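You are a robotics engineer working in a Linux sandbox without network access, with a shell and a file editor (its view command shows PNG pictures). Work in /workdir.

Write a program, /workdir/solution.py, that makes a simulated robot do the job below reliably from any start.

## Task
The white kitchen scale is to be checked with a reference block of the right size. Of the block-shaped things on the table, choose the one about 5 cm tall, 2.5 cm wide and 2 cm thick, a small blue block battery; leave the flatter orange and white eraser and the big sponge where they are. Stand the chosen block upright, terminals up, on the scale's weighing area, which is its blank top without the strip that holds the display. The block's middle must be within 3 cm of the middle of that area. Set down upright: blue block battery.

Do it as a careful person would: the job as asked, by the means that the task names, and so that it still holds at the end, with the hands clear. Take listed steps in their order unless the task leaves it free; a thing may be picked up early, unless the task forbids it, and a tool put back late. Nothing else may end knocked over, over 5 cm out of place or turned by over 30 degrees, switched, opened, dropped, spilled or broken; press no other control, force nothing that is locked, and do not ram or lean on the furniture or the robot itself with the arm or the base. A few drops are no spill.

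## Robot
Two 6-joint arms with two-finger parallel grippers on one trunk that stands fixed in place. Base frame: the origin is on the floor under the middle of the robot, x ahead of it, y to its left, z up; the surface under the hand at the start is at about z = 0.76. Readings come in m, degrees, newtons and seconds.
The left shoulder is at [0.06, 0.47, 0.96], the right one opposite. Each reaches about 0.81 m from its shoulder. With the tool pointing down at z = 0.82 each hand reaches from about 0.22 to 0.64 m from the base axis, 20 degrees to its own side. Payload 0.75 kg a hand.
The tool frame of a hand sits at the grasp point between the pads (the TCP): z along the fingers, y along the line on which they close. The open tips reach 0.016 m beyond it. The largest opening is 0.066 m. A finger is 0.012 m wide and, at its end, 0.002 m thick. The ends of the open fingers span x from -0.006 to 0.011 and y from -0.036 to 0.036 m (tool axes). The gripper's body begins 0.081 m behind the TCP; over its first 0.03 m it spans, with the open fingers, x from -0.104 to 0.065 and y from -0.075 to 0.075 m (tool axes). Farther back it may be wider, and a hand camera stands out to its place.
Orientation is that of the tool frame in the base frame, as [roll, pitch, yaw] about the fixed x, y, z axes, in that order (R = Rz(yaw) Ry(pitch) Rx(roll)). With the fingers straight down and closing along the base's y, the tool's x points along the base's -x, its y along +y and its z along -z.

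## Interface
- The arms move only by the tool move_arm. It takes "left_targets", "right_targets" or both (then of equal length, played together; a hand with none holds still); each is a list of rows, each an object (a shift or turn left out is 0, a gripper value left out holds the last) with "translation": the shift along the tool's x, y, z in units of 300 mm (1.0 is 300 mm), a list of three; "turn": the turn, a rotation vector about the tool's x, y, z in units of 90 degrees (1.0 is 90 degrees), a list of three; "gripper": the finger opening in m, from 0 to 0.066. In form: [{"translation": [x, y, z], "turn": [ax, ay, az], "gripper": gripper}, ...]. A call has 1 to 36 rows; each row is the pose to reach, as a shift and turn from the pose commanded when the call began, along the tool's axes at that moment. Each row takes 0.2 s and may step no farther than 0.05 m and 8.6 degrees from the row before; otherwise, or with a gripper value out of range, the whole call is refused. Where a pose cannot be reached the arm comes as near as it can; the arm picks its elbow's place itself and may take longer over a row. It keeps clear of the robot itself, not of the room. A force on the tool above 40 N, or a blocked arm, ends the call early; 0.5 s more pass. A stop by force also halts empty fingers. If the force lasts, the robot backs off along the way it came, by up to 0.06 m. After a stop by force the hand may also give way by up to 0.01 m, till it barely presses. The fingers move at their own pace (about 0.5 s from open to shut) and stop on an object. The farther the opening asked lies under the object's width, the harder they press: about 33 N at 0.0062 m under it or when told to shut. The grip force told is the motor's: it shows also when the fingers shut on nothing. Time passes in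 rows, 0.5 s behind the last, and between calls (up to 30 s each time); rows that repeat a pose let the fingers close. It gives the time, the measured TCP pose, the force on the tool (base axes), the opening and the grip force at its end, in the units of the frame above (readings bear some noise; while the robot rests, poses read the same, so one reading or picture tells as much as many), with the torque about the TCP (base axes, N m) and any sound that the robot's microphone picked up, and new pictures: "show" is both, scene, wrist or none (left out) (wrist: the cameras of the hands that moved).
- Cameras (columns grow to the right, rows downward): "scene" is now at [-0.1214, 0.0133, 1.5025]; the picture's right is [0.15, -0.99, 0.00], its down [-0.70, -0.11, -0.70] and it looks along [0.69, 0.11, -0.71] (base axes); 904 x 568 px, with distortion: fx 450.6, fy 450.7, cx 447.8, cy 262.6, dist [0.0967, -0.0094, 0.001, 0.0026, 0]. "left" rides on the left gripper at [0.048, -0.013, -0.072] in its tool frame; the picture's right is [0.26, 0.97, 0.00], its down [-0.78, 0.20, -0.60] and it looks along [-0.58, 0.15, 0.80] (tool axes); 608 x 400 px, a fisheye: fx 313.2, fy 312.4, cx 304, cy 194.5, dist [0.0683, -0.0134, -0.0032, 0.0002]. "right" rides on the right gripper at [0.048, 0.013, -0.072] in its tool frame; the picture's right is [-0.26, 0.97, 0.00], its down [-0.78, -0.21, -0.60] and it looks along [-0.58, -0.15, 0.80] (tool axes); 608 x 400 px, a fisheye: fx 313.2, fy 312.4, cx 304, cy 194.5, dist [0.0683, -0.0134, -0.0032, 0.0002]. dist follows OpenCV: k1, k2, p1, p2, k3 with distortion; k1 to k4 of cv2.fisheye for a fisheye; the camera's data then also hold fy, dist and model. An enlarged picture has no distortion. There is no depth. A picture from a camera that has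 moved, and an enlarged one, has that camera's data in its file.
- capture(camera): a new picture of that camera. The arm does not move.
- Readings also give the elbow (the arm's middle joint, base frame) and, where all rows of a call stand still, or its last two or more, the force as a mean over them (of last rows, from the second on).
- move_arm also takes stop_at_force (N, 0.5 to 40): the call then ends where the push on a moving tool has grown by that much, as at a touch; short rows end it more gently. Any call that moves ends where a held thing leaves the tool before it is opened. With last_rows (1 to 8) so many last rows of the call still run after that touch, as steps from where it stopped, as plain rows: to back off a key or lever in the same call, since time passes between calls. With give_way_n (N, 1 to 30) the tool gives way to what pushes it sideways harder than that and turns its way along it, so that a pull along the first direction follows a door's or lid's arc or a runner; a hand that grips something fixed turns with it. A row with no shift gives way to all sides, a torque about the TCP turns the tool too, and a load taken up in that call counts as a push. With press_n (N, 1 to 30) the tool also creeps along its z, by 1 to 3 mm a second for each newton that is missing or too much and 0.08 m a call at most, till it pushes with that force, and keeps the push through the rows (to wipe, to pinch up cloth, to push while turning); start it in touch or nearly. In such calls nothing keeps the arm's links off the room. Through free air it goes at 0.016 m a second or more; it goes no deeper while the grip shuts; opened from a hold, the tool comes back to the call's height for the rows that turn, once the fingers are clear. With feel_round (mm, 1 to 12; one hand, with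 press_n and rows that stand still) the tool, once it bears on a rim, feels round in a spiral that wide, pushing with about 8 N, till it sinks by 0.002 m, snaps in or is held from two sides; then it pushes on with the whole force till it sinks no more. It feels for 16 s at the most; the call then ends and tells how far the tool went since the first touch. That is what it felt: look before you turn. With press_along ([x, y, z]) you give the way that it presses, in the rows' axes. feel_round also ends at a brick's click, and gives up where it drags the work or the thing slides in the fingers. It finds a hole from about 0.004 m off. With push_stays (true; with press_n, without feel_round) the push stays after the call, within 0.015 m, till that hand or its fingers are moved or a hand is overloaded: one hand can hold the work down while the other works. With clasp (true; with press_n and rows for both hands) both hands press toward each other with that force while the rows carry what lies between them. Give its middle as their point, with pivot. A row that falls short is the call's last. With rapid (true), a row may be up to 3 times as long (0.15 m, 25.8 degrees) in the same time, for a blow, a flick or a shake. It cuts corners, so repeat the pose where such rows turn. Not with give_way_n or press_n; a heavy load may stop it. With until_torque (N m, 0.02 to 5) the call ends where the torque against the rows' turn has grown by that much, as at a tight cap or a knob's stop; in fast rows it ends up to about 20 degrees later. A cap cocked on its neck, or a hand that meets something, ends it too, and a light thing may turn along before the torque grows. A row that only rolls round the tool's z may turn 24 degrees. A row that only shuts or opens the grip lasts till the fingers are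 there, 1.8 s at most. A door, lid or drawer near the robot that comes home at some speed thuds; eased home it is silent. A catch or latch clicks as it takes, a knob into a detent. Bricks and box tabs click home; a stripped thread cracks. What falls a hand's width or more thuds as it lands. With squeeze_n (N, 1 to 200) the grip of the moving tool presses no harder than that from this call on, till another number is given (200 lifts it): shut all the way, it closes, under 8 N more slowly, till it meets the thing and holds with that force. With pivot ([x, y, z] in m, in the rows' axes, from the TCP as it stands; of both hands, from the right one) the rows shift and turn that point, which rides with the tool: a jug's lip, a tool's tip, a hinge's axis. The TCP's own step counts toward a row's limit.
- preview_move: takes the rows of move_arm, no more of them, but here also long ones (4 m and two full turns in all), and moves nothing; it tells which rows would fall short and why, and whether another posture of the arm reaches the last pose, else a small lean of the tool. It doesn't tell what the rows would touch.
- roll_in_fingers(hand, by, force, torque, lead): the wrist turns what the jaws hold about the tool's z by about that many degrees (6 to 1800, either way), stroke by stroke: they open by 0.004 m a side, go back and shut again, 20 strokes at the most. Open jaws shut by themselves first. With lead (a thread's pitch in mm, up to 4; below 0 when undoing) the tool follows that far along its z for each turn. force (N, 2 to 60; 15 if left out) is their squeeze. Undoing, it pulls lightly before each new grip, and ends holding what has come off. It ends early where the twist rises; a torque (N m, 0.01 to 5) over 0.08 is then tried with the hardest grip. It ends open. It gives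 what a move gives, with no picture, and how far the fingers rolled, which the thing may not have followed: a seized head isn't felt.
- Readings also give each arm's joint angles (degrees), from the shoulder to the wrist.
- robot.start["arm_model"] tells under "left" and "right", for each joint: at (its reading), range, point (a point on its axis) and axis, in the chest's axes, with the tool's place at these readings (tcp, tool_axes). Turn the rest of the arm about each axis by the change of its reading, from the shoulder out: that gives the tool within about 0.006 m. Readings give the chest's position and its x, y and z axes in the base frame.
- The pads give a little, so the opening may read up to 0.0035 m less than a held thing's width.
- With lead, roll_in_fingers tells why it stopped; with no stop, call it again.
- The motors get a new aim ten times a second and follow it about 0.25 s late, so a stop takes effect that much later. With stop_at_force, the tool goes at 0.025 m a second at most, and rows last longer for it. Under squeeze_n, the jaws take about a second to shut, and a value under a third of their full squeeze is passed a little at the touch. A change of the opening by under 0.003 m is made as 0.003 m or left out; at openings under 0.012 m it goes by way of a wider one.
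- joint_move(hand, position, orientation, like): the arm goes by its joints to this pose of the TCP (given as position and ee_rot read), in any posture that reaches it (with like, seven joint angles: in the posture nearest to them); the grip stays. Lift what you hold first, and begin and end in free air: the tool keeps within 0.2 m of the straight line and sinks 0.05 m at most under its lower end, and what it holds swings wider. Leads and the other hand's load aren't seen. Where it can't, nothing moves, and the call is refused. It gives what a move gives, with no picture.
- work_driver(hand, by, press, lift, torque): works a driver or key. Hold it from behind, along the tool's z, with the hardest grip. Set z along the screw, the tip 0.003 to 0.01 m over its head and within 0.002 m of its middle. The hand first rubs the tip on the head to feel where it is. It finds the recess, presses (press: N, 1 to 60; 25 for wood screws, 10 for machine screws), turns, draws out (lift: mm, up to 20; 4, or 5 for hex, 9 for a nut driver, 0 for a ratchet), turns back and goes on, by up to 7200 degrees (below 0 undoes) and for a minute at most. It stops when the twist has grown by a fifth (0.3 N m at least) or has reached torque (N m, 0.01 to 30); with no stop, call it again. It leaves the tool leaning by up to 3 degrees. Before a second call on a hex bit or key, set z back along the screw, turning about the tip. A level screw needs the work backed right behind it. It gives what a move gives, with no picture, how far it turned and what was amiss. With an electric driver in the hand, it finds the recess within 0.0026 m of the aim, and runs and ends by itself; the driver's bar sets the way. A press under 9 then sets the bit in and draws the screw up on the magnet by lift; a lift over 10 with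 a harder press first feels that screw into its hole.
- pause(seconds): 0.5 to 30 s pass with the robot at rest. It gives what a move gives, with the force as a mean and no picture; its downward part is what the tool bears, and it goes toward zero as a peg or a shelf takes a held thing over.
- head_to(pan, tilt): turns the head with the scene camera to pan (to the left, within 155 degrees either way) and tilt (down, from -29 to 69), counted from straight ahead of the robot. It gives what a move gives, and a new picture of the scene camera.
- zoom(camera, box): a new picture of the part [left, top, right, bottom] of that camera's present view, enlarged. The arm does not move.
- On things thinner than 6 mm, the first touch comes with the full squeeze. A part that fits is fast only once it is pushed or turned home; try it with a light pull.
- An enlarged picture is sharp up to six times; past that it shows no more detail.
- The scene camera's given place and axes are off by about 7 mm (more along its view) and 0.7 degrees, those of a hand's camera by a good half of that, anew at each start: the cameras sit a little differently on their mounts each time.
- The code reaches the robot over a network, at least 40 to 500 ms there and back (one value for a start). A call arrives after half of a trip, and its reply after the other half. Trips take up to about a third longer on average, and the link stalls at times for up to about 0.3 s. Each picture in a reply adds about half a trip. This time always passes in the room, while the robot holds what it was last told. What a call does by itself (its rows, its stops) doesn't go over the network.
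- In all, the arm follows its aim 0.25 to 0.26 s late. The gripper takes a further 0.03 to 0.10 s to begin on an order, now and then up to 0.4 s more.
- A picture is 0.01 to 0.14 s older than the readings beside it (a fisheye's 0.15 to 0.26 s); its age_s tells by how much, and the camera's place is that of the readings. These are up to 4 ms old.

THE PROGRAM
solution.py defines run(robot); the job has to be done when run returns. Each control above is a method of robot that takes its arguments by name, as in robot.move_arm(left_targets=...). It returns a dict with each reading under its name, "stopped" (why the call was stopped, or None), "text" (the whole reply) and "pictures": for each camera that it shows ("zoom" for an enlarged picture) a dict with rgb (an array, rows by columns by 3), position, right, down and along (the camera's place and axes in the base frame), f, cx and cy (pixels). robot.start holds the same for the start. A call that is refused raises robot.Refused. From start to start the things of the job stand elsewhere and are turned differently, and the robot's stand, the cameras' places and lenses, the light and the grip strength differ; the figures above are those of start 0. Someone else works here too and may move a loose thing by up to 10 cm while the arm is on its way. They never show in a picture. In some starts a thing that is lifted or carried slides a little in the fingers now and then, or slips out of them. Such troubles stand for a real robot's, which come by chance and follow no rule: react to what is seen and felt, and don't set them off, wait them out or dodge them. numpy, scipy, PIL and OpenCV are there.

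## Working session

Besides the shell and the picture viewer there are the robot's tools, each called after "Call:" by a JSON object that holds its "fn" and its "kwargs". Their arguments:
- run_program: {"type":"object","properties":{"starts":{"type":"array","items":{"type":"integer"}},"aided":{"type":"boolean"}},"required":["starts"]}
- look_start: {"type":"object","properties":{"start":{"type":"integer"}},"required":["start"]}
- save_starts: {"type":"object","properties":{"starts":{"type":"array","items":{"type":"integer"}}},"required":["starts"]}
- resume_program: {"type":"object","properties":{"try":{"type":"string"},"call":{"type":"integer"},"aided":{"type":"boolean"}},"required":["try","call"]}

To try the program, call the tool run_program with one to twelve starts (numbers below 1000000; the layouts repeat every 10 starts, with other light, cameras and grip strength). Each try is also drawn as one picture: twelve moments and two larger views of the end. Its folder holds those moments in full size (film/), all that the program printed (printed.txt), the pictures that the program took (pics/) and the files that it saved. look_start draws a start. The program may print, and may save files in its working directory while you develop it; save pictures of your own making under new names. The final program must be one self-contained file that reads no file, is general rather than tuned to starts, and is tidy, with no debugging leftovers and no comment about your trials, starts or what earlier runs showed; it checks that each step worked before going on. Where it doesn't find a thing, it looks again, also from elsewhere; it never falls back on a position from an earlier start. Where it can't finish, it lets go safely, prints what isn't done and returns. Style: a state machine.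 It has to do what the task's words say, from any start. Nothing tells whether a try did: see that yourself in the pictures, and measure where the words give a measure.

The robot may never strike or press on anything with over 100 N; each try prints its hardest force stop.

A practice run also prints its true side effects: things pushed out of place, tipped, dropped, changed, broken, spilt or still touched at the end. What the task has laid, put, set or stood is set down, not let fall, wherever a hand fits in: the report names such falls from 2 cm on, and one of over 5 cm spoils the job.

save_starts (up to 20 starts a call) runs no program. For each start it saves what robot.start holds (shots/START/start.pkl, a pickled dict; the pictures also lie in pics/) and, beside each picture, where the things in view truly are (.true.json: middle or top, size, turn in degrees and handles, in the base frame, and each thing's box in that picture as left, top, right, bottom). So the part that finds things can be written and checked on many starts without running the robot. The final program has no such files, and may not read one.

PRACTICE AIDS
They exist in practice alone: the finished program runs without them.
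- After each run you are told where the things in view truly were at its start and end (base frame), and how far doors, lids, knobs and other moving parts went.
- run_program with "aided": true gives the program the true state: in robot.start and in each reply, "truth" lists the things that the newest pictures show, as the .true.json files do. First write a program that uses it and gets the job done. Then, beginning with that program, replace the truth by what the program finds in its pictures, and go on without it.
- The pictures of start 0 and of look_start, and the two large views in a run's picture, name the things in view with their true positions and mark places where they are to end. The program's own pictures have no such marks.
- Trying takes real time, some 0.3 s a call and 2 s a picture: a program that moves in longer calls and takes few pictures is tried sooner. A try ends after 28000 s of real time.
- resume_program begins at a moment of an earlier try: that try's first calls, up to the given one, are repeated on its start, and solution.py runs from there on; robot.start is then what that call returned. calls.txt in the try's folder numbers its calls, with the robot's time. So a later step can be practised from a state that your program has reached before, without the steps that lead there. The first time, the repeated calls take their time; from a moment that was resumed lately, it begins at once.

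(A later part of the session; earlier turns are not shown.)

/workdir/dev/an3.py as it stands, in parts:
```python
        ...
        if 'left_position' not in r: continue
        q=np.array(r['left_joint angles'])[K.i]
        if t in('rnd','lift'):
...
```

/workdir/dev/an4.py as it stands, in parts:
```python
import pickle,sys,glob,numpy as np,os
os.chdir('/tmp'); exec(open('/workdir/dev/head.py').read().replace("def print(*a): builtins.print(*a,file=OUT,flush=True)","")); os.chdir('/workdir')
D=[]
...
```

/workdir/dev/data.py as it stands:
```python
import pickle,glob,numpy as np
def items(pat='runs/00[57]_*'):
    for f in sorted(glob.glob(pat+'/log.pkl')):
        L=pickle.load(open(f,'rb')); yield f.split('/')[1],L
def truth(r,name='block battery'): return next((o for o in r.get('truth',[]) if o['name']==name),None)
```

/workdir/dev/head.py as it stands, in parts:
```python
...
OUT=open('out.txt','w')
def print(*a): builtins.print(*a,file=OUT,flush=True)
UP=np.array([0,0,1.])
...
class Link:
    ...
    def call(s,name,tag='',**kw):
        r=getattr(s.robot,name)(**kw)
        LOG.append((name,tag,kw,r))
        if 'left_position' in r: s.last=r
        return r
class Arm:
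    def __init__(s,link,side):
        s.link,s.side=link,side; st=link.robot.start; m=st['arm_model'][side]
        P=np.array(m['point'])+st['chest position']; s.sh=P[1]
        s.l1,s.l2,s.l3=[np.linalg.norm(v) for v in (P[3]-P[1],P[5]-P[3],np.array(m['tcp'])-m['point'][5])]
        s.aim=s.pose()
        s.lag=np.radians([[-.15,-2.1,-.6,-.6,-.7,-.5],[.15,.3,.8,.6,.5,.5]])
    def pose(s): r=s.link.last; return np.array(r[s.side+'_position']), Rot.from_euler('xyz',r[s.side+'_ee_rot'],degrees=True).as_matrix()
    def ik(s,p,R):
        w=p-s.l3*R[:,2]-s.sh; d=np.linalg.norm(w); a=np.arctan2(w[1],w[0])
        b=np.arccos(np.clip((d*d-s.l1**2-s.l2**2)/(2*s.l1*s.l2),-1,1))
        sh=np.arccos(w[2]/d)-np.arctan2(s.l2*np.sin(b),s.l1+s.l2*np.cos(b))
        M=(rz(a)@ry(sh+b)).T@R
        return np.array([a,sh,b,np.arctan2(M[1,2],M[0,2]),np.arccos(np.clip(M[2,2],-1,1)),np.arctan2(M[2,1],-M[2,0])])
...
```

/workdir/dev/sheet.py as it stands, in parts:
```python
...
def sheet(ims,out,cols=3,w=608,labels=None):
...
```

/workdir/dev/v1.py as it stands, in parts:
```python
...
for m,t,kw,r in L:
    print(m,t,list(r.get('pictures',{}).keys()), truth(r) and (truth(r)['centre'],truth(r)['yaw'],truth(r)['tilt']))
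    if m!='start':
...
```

View /workdir/dev/a.png

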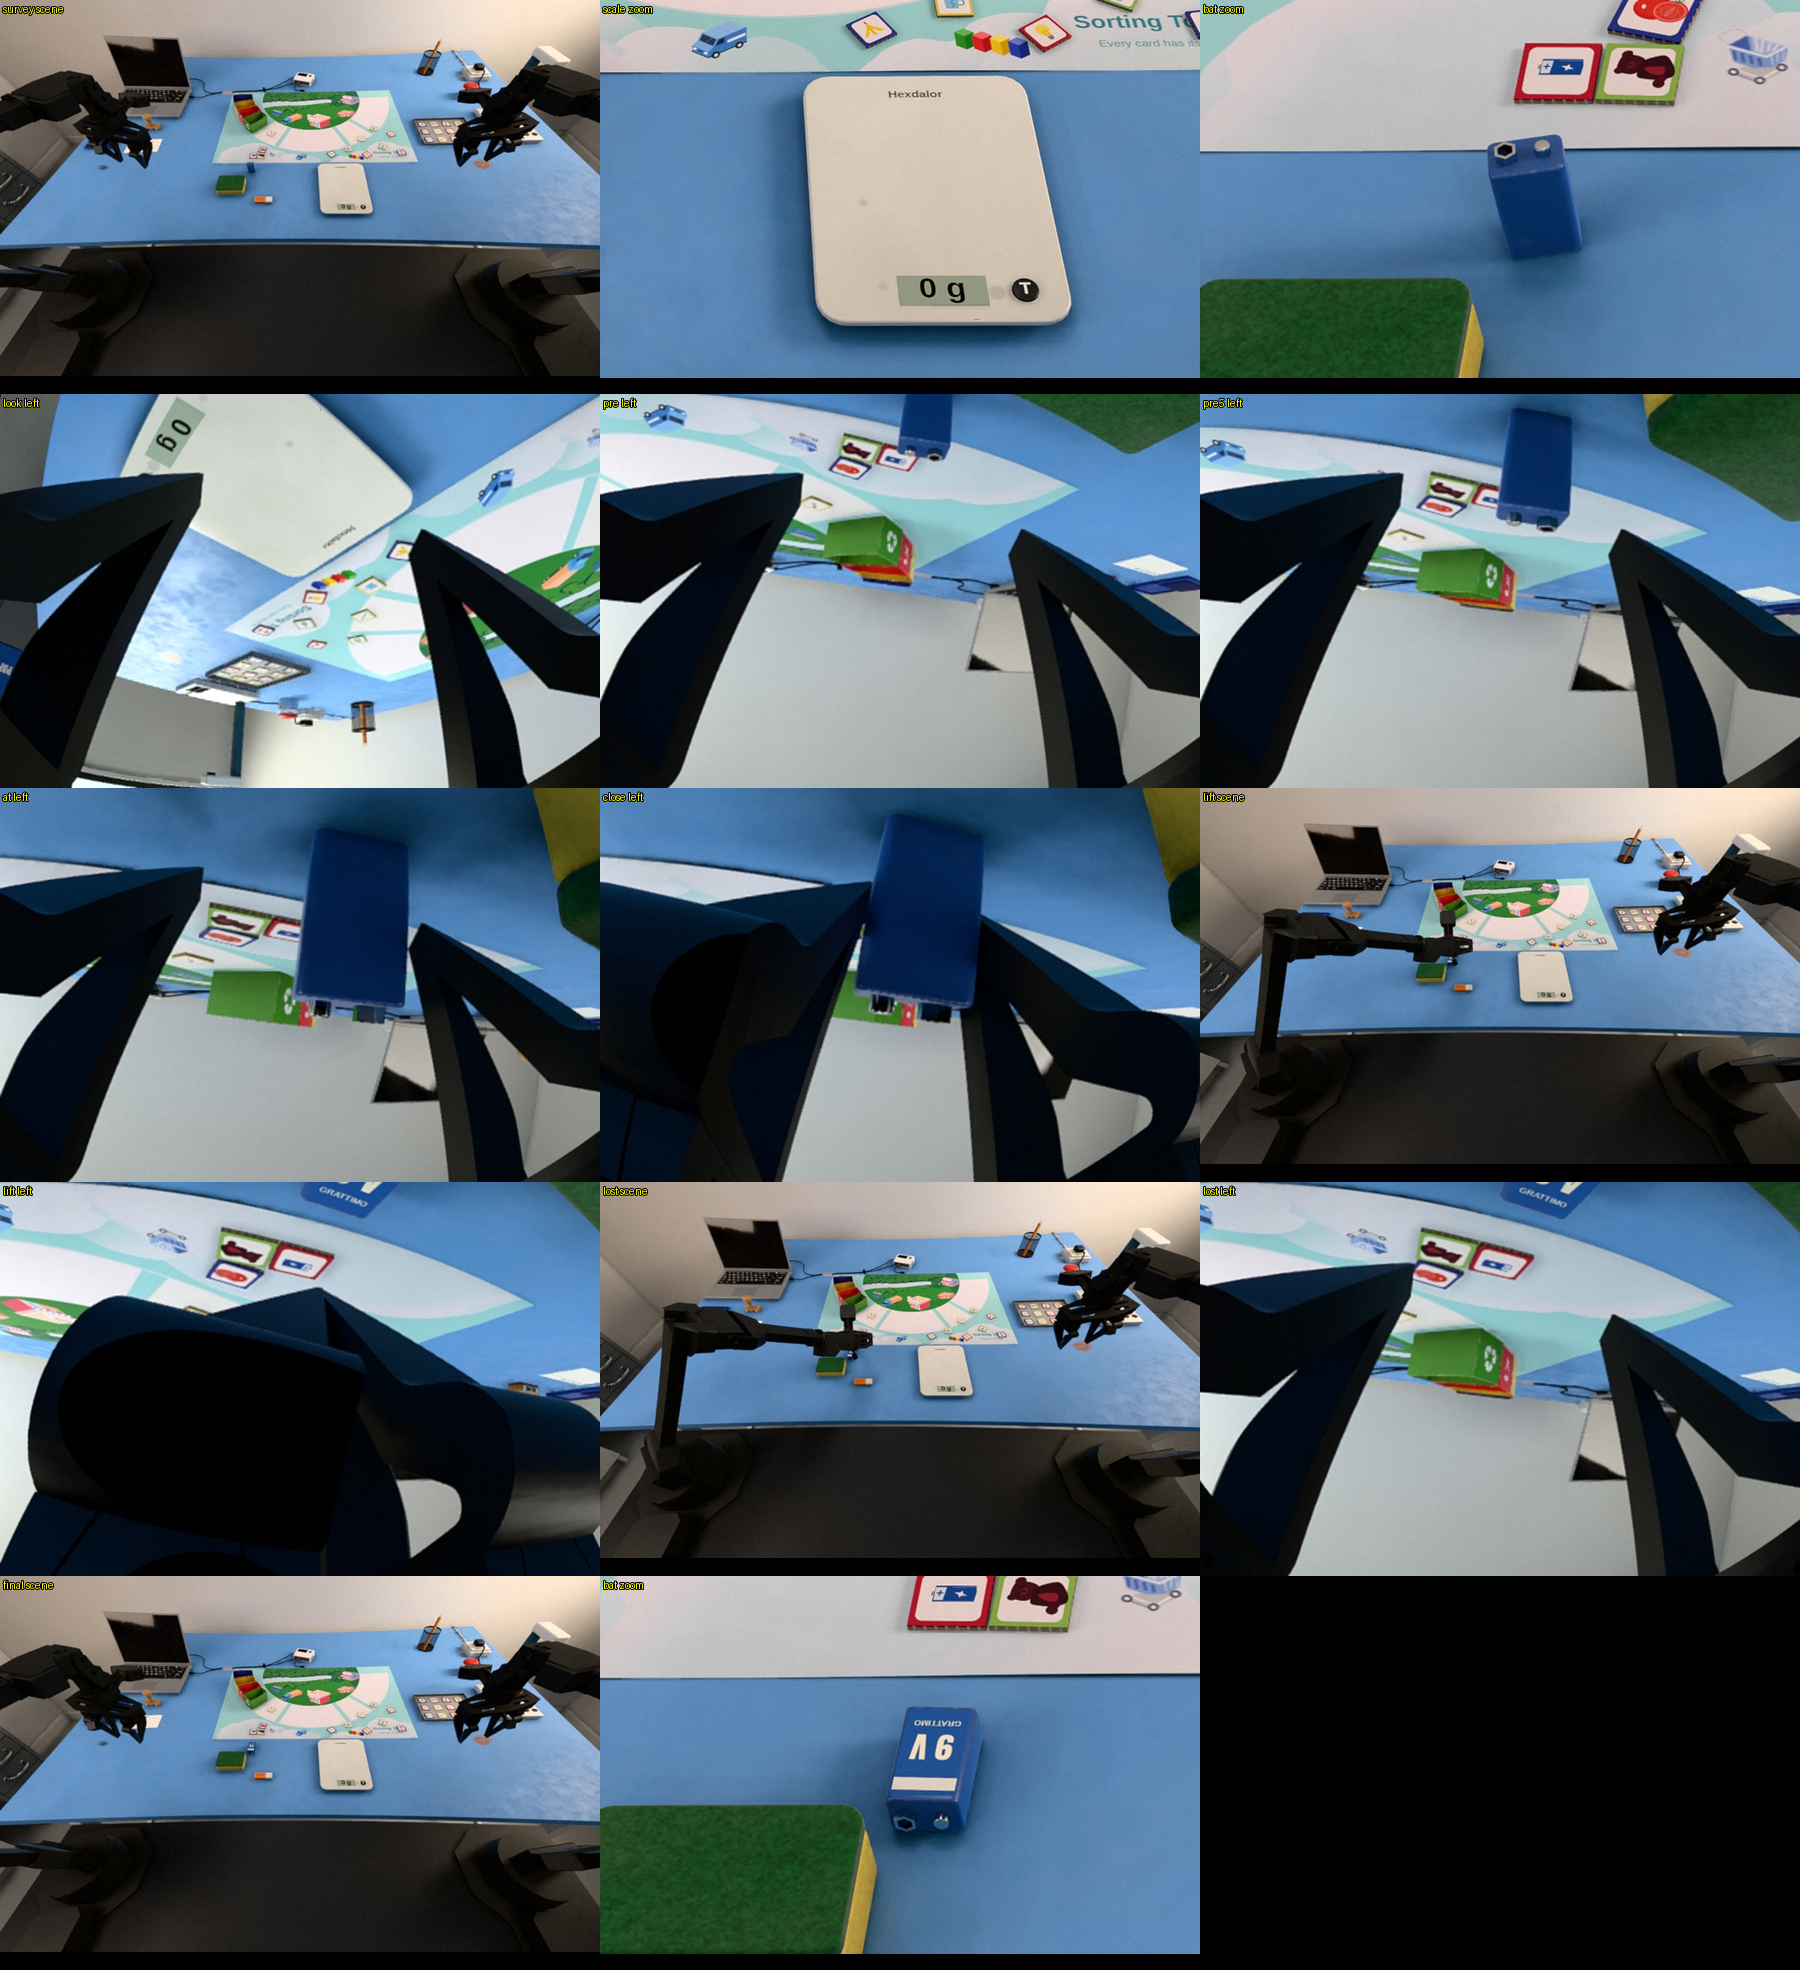

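```bash
cd /workdir && cat > dev/v2.py <<'E'
import sys; sys.path.insert(0,'dev')
from data import *; from sheet import sheet
import os; os.chdir('/tmp'); exec(open('/workdir/dev/head.py').read().replace("def print","def _p")); os.chdir('/workdir')
class R_: pass
for name,L in items('runs/00[6]_start0'):
    rb=R_(); rb.start=L[0][3]; lk=Link(rb)
    for side in ('left','right'):
        m=rb.start['arm_model'][side]; print(side,{k:np.round(v,3).tolist() for k,v in m.items()})
    A={s:Arm(lk,s) for s in ('left','right')}
    for m,t,kw,r in L[:40:3]:
        if 'left_position' in r:
            lk.last=r
            print(t,np.degrees(A['left'].ik(*A['left'].pose())),r['left_joint angles'],'|',np.degrees(A['right'].ik(*A['right'].pose())),r['right_joint angles'])
for s in range(20):
    st=pickle.load(open(f'shots/{s}/start.pkl','rb')); m=st['arm_model']
    print(s,st['chest position'],np.round(m['left']['point'][1],3),np.round(m['right']['point'][1],3),np.round(st['chest axes'][0],3), st['pictures']['scene']['position'])
ims=[];lab=[]
for name,L in items('runs/007_start*'):
  for m,t,kw,r in L:
    if t=='over' and 'left' in r.get('pictures',{}): ims.append(r['pictures']['left']['rgb']); lab.append(name)
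sheet(ims[:6],'dev/a.png',3,600,lab)
# moved things
for name,L in items('runs/00[4-7]_start*'):
    first={}
    for m,t,kw,r in L:
        for o in r.get('truth',[]):
            c=np.array(o.get('centre',o.get('top')))
            if o['name']=='block battery': continue
            if o['name'] in first and np.linalg.norm(c-first[o['name']])>0.004: print(name,t,o['name'],c-first[o['name']])
            first[o['name']]=c
E
python3 dev/v2.py
```

```text
Traceback (most recent call last):
  File "/workdir/dev/v2.py", line 8, in <module>
    m=rb.start['arm_model'][side]; print(side,{k:np.round(v,3).tolist() for k,v in m.items()})
                                                 ~~~~~~~~^^^^^
numpy._core._exceptions._UFuncOutputCastingError: Cannot cast ufunc 'multiply' output from dtype('float64') to dtype('bool') with casting rule 'same_kind'
```

View /workdir/dev/a.png

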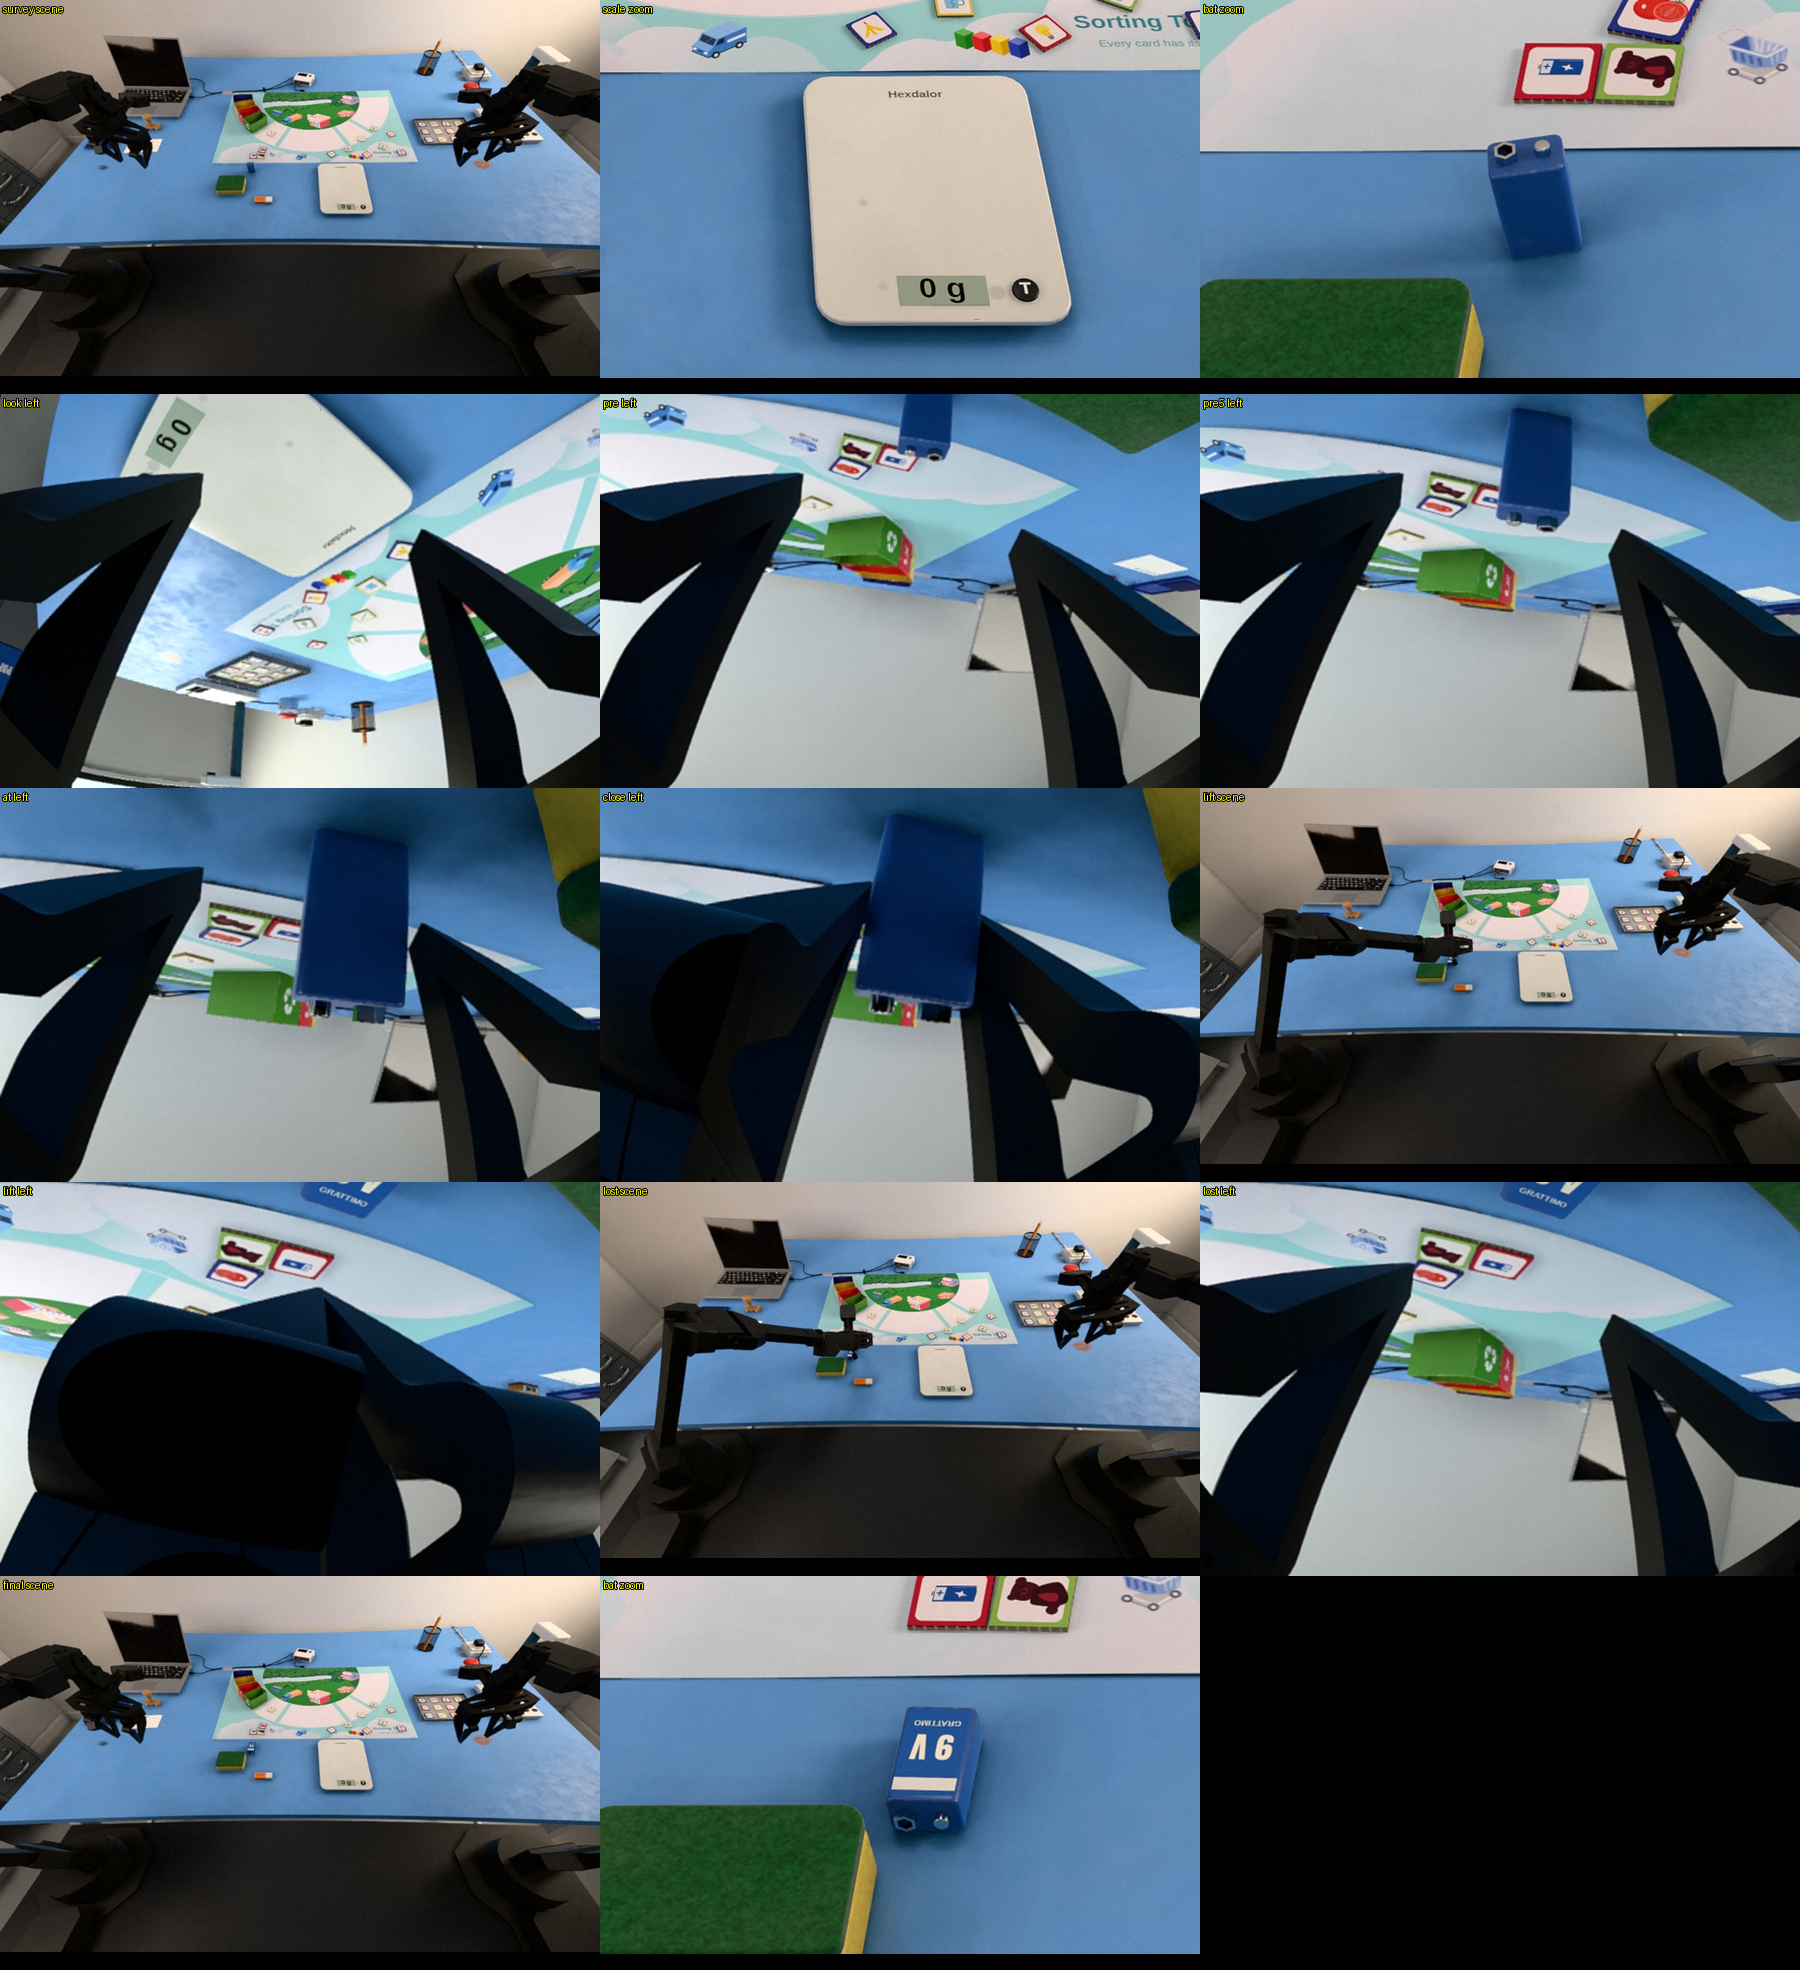

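```bash
cd /workdir && sed -i "s/{k:np.round(v,3).tolist() for k,v in m.items()}/m/" dev/v2.py && python3 dev/v2.py
```

```text
left {'at': [35.53, 12.2, 0.0, 82.49, 0.01, 86.06, 35.48], 'range': [[-175.0, 175.0], [-104.0, 70.0], [0.0, 0.0], [2.0, 178.0], [-175.0, 175.0], [-105.0, 126.0], [-175.0, 175.0]], 'point': [[0.06, 0.47, -0.048], [0.06, 0.47, 0.0], [0.06, 0.47, 0.0], [0.159, 0.3993, 0.2806], [0.3212, 0.2835, 0.2643], [0.4023, 0.2255, 0.2561], [0.4011, 0.2263, 0.1514]], 'axis': [[0.0, 0.0, -1.0], [0.5812, 0.8138, 0.0], [0.0, 0.0, 0.0], [0.5812, 0.8138, 0.0], [-0.811, 0.5792, 0.0818], [0.5812, 0.8138, -0.0002], [0.0109, -0.0075, 0.9999]], 'slides': [False, False, False, False, False, False, False], 'tcp': [0.4002, 0.227, 0.0564], 'tool_axes': [[-1.0, 0.0001, 0.0101], [0.0001, 1.0, 0.0075], [-0.0101, 0.0075, -0.9999]]}
right {'at': [52.93, 21.69, 0.0, 69.96, -0.01, 89.12, 52.82], 'range': [[-175.0, 175.0], [-104.0, 70.0], [0.0, 0.0], [2.0, 178.0], [-175.0, 175.0], [-105.0, 126.0], [-175.0, 175.0]], 'point': [[0.06, -0.47, -0.0481], [0.06, -0.47, 0.0], [0.06, -0.47, 0.0], [0.1602, -0.3374, 0.2567], [0.2807, -0.1778, 0.251], [0.3409, -0.0981, 0.2481], [0.3401, -0.0992, 0.1433]], 'axis': [[0.0, 0.0, 1.0], [-0.7979, 0.6027, 0.0], [0.0, 0.0, 0.0], [-0.7979, 0.6027, 0.0], [0.6025, 0.7976, -0.0289], [-0.7979, 0.6027, -0.0001], [-0.0081, -0.0108, -0.9999]], 'slides': [False, False, False, False, False, False, False], 'tcp': [0.3394, -0.1002, 0.0483], 'tool_axes': [[-1.0, -0.0011, 0.0073], [-0.0012, 0.9999, -0.0108], [-0.0073, -0.0108, -0.9999]]}
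 [-35.54  23.43  71.2   -0.02  86.09 -35.53] [35.5, 12.2, 0.0, 82.5, 0.0, 86.1, 35.5] | [52.95 32.87 58.76 -0.04 89.09 52.85] [52.9, 21.7, 0.0, 70.0, 0.0, 89.1, 52.8]
survey [-10.98  -4.99 102.85   0.01  83.64   0.32] [11.0, -16.2, 0.0, 114.1, 0.0, 83.6, -0.4] | [ 10.97  -4.95 102.73  -0.12  83.82  -0.51] [11.0, -16.1, 0.0, 114.0, -0.1, 83.8, -0.6]
pre7 [-54.33  28.12 105.59  26.7   19.9  -41.12] [54.3, 16.9, 0.0, 116.8, -26.8, 19.9, 41.2] | [ 10.96  -5.   102.82  -0.12  83.78  -0.52] [11.0, -16.2, 0.0, 114.1, -0.1, 83.7, -0.6]
lift [-52.67  30.64  97.44  19.41  25.14 -32.19] [52.7, 19.4, 0.0, 108.7, -19.4, 25.1, 32.1] | [ 10.85  -5.09 102.9   -0.02  83.69  -0.65] [10.9, -16.3, 0.0, 114.2, -0.1, 83.7, -0.6]
rnd [-46.46  51.45  52.97   7.69  62.05 -28.3 ] [46.4, 40.2, 0.0, 64.2, -7.6, 62.1, 28.2] | [ 10.85  -5.18 102.94  -0.02  83.64  -0.64] [10.9, -16.4, 0.0, 114.2, 0.0, 83.6, -0.6]
rnd [-27.85  36.97  74.13   1.62  56.48  -4.76] [27.8, 25.7, 0.0, 85.5, -1.6, 56.4, 4.7] | [ 10.92  -5.26 102.97  -0.01  83.59  -0.58] [10.9, -16.5, 0.0, 114.2, 0.0, 83.6, -0.6]
rnd [-47.    31.14  91.26 -35.96  39.7   68.08] [47.0, 20.0, 0.0, 102.5, 35.9, 39.7, -68.1] | [ 10.92  -5.34 102.98  -0.01  83.56  -0.58] [10.9, -16.5, 0.0, 114.2, 0.0, 83.6, -0.6]
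rnd [-48.53  30.88  94.49  38.19  30.96 -62.27] [48.5, 19.7, 0.0, 105.7, -38.1, 31.0, 62.1] | [ 10.92  -5.41 103.01  -0.01  83.5   -0.58] [10.9, -16.6, 0.0, 114.2, 0.0, 83.5, -0.6]
rnd [-52.35  56.35  54.09  18.1   31.66 -25.32] [52.3, 45.2, 0.0, 65.3, -18.0, 31.8, 25.1] | [ 10.88  -5.44 102.98  -0.01  83.56  -0.62] [10.9, -16.6, 0.0, 114.2, 0.0, 83.5, -0.6]
rnd [-34.12  40.61  65.32   3.64  63.8  -15.3 ] [34.1, 29.4, 0.0, 76.5, -3.6, 63.8, 15.2] | [ 10.88  -5.51 103.01  -0.01  83.51  -0.62] [10.9, -16.7, 0.0, 114.2, 0.0, 83.5, -0.6]
rnd [-56.64  59.97  41.76 -10.13  43.72  16.64] [56.6, 48.8, 0.0, 53.0, 10.0, 43.8, -16.6] | [ 10.88  -5.52 102.97  -0.01  83.55  -0.62] [10.9, -16.7, 0.0, 114.2, 0.0, 83.5, -0.6]
rnd [-55.55  46.62  64.96  10.36  61.   -49.69] [55.5, 35.4, 0.0, 76.2, -10.3, 61.0, 49.6] | [ 10.88  -5.54 103.    -0.01  83.53  -0.61] [10.9, -16.7, 0.0, 114.2, 0.0, 83.5, -0.6]
rnd [-50.42  50.66  53.54  -6.53  68.54  35.67] [50.4, 39.4, 0.0, 64.8, 6.5, 68.5, -35.7] | [ 10.89  -5.62 103.06  -0.01  83.46  -0.61] [10.9, -16.8, 0.0, 114.2, 0.0, 83.5, -0.7]
rnd [-33.24  33.21  78.36  -0.34  65.53   0.4 ] [33.2, 22.1, 0.0, 89.5, 0.3, 65.6, -0.4] | [ 10.89  -5.63 103.05  -0.01  83.48  -0.61] [10.9, -16.8, 0.0, 114.2, 0.0, 83.5, -0.7]
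0 [0.0, 0.0001, 0.9598] [0.06 0.47 0.  ] [ 0.06 -0.47  0.  ] [ 1. -0.  0.] [-0.12  0.01  1.5 ]
1 [-0.0, 0.0001, 0.96] [0.06 0.47 0.  ] [ 0.06 -0.47  0.  ] [ 1. -0.  0.] [-0.13  0.02  1.49]
2 [0.0, 0.0001, 0.96] [0.06 0.47 0.  ] [ 0.06 -0.47  0.  ] [1. 0. 0.] [-0.12  0.02  1.5 ]
3 [-0.0, 0.0001, 0.9599] [0.06 0.47 0.  ] [ 0.06 -0.47  0.  ] [ 1. -0.  0.] [-0.14  0.01  1.48]
4 [-0.0, 0.0001, 0.9602] [0.06 0.47 0.  ] [ 0.06 -0.47  0.  ] [ 1. -0.  0.] [-0.12  0.02  1.5 ]
5 [0.0001, -0.0, 0.96] [0.06 0.47 0.  ] [ 0.06 -0.47  0.  ] [1. 0. 0.] [-0.12  0.01  1.51]
6 [-0.0001, 0.0, 0.9602] [0.06 0.47 0.  ] [ 0.06 -0.47  0.  ] [ 1. -0.  0.] [-0.14  0.01  1.48]
7 [0.0001, -0.0002, 0.9599] [0.06 0.47 0.  ] [ 0.06 -0.47  0.  ] [ 1. -0.  0.] [-0.12 -0.    1.51]
8 [-0.0, -0.0001, 0.9601] [0.06 0.47 0.  ] [ 0.06 -0.47  0.  ] [1. 0. 0.] [-0.12  0.02  1.5 ]
9 [0.0001, 0.0001, 0.9598] [0.06 0.47 0.  ] [ 0.06 -0.47  0.  ] [ 1. -0.  0.] [-0.13 -0.02  1.49]
10 [-0.0, -0.0001, 0.9599] [0.06 0.47 0.  ] [ 0.06 -0.47  0.  ] [ 1. -0.  0.] [-0.13 -0.02  1.5 ]
11 [0.0, -0.0001, 0.96] [0.06 0.47 0.  ] [ 0.06 -0.47  0.  ] [1. 0. 0.] [-0.14 -0.    1.48]
12 [0.0, 0.0001, 0.9599] [0.06 0.47 0.  ] [ 0.06 -0.47  0.  ] [ 1. -0.  0.] [-0.14 -0.03  1.49]
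13 [-0.0002, -0.0, 0.96] [0.06 0.47 0.  ] [ 0.06 -0.47  0.  ] [1. 0. 0.] [-0.14  0.01  1.48]
14 [-0.0, 0.0001, 0.96] [0.06 0.47 0.  ] [ 0.06 -0.47  0.  ] [ 1. -0.  0.] [-0.13  0.    1.49]
15 [-0.0, 0.0001, 0.9601] [0.06 0.47 0.  ] [ 0.06 -0.47  0.  ] [ 1. -0.  0.] [-0.12  0.03  1.51]
16 [-0.0, 0.0001, 0.96] [0.06 0.47 0.  ] [ 0.06 -0.47  0.  ] [ 1. -0.  0.] [-0.14 -0.02  1.48]
17 [0.0001, -0.0, 0.9599] [0.06 0.47 0.  ] [ 0.06 -0.47  0.  ] [ 1. -0.  0.] [-0.13  0.02  1.5 ]
18 [0.0, 0.0001, 0.9602] [0.06 0.47 0.  ] [ 0.06 -0.47  0.  ] [ 1. -0.  0.] [-0.12 -0.02  1.51]
19 [0.0002, -0.0001, 0.96] [0.06 0.47 0.  ] [ 0.06 -0.47  0.  ] [ 1. -0.  0.] [-0.12 -0.03  1.51]
005_start5 in sponge [ 0. -0.  0.]
005_start5 at sponge [ 0.01 -0.01  0.01]
005_start5 close sponge [-0.   -0.01  0.01]
005_start5 lift sponge [ 0.    0.02 -0.02]
007_start15 at sponge [ 0.01 -0.01  0.01]
007_start15 close sponge [-0.   -0.01  0.01]
007_start15 lift sponge [ 0.    0.02 -0.02]
```

View /workdir/dev/a.png

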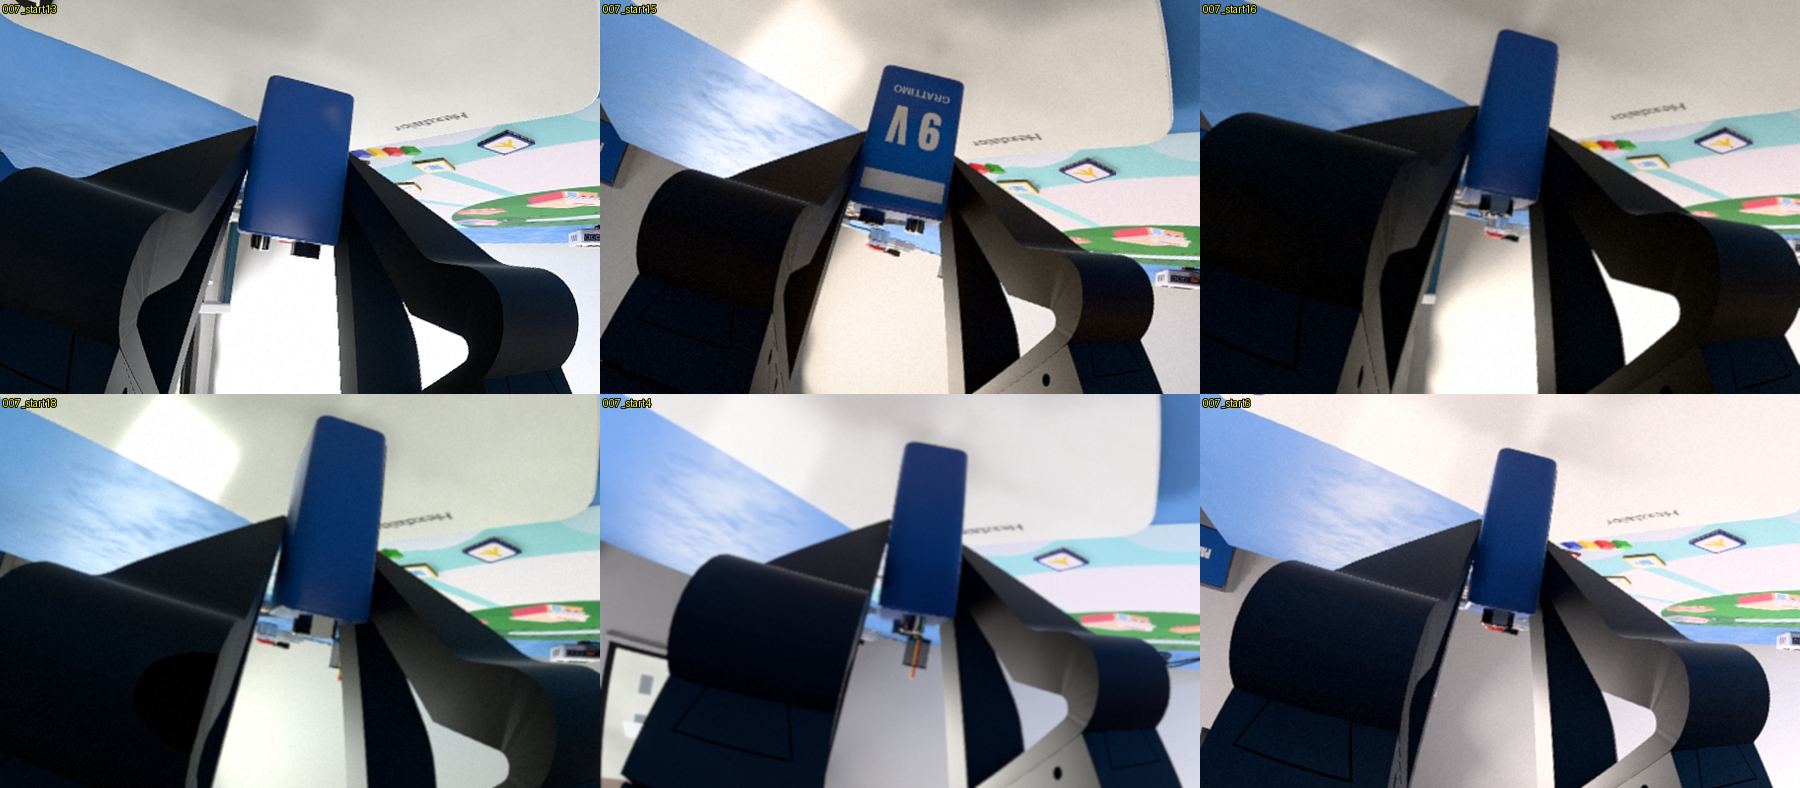

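```bash
cd /workdir && cat > dev/v3.py <<'E'
import sys; sys.path.insert(0,'dev')
from data import *; from sheet import sheet
import cv2
def maps(rgb,c=16):
    lg=np.log(cv2.GaussianBlur(rgb.astype(np.float32),(0,0),1.0)+c); r,g,b=lg.transpose(2,0,1)
    tone=b-g-0.15*(g-r)
    tb=(b-r>0.4)&(b-r<1.2)&(g>np.log(70+c))
    lv=np.median(tone[tb])
    return tone-lv,lv
ims=[];lab=[]
for name,L in items('runs/007_start*'):
  if name[4:] not in ('start9','start15','start18','start4','start12','start6'): continue
  seen=set()
  for m,t,kw,r in L:
    if t in('bat','pre5','close','lift') and t not in seen:
        seen.add(t)
        p=r['pictures'].get('zoom') or r['pictures']['left']; x,lv=maps(p['rgb'])
        o=np.dstack([np.clip(-x/0.3,0,1),np.clip(x/0.3,0,1),np.clip(x/0.3,0,1)])
        ims.append((o*255).astype(np.uint8)); lab.append(f'{name} {t} {lv:.2f}')
sheet(ims,'dev/a.png',4,400,lab)
E
python3 dev/v3.py
```

```text
(no output)
```

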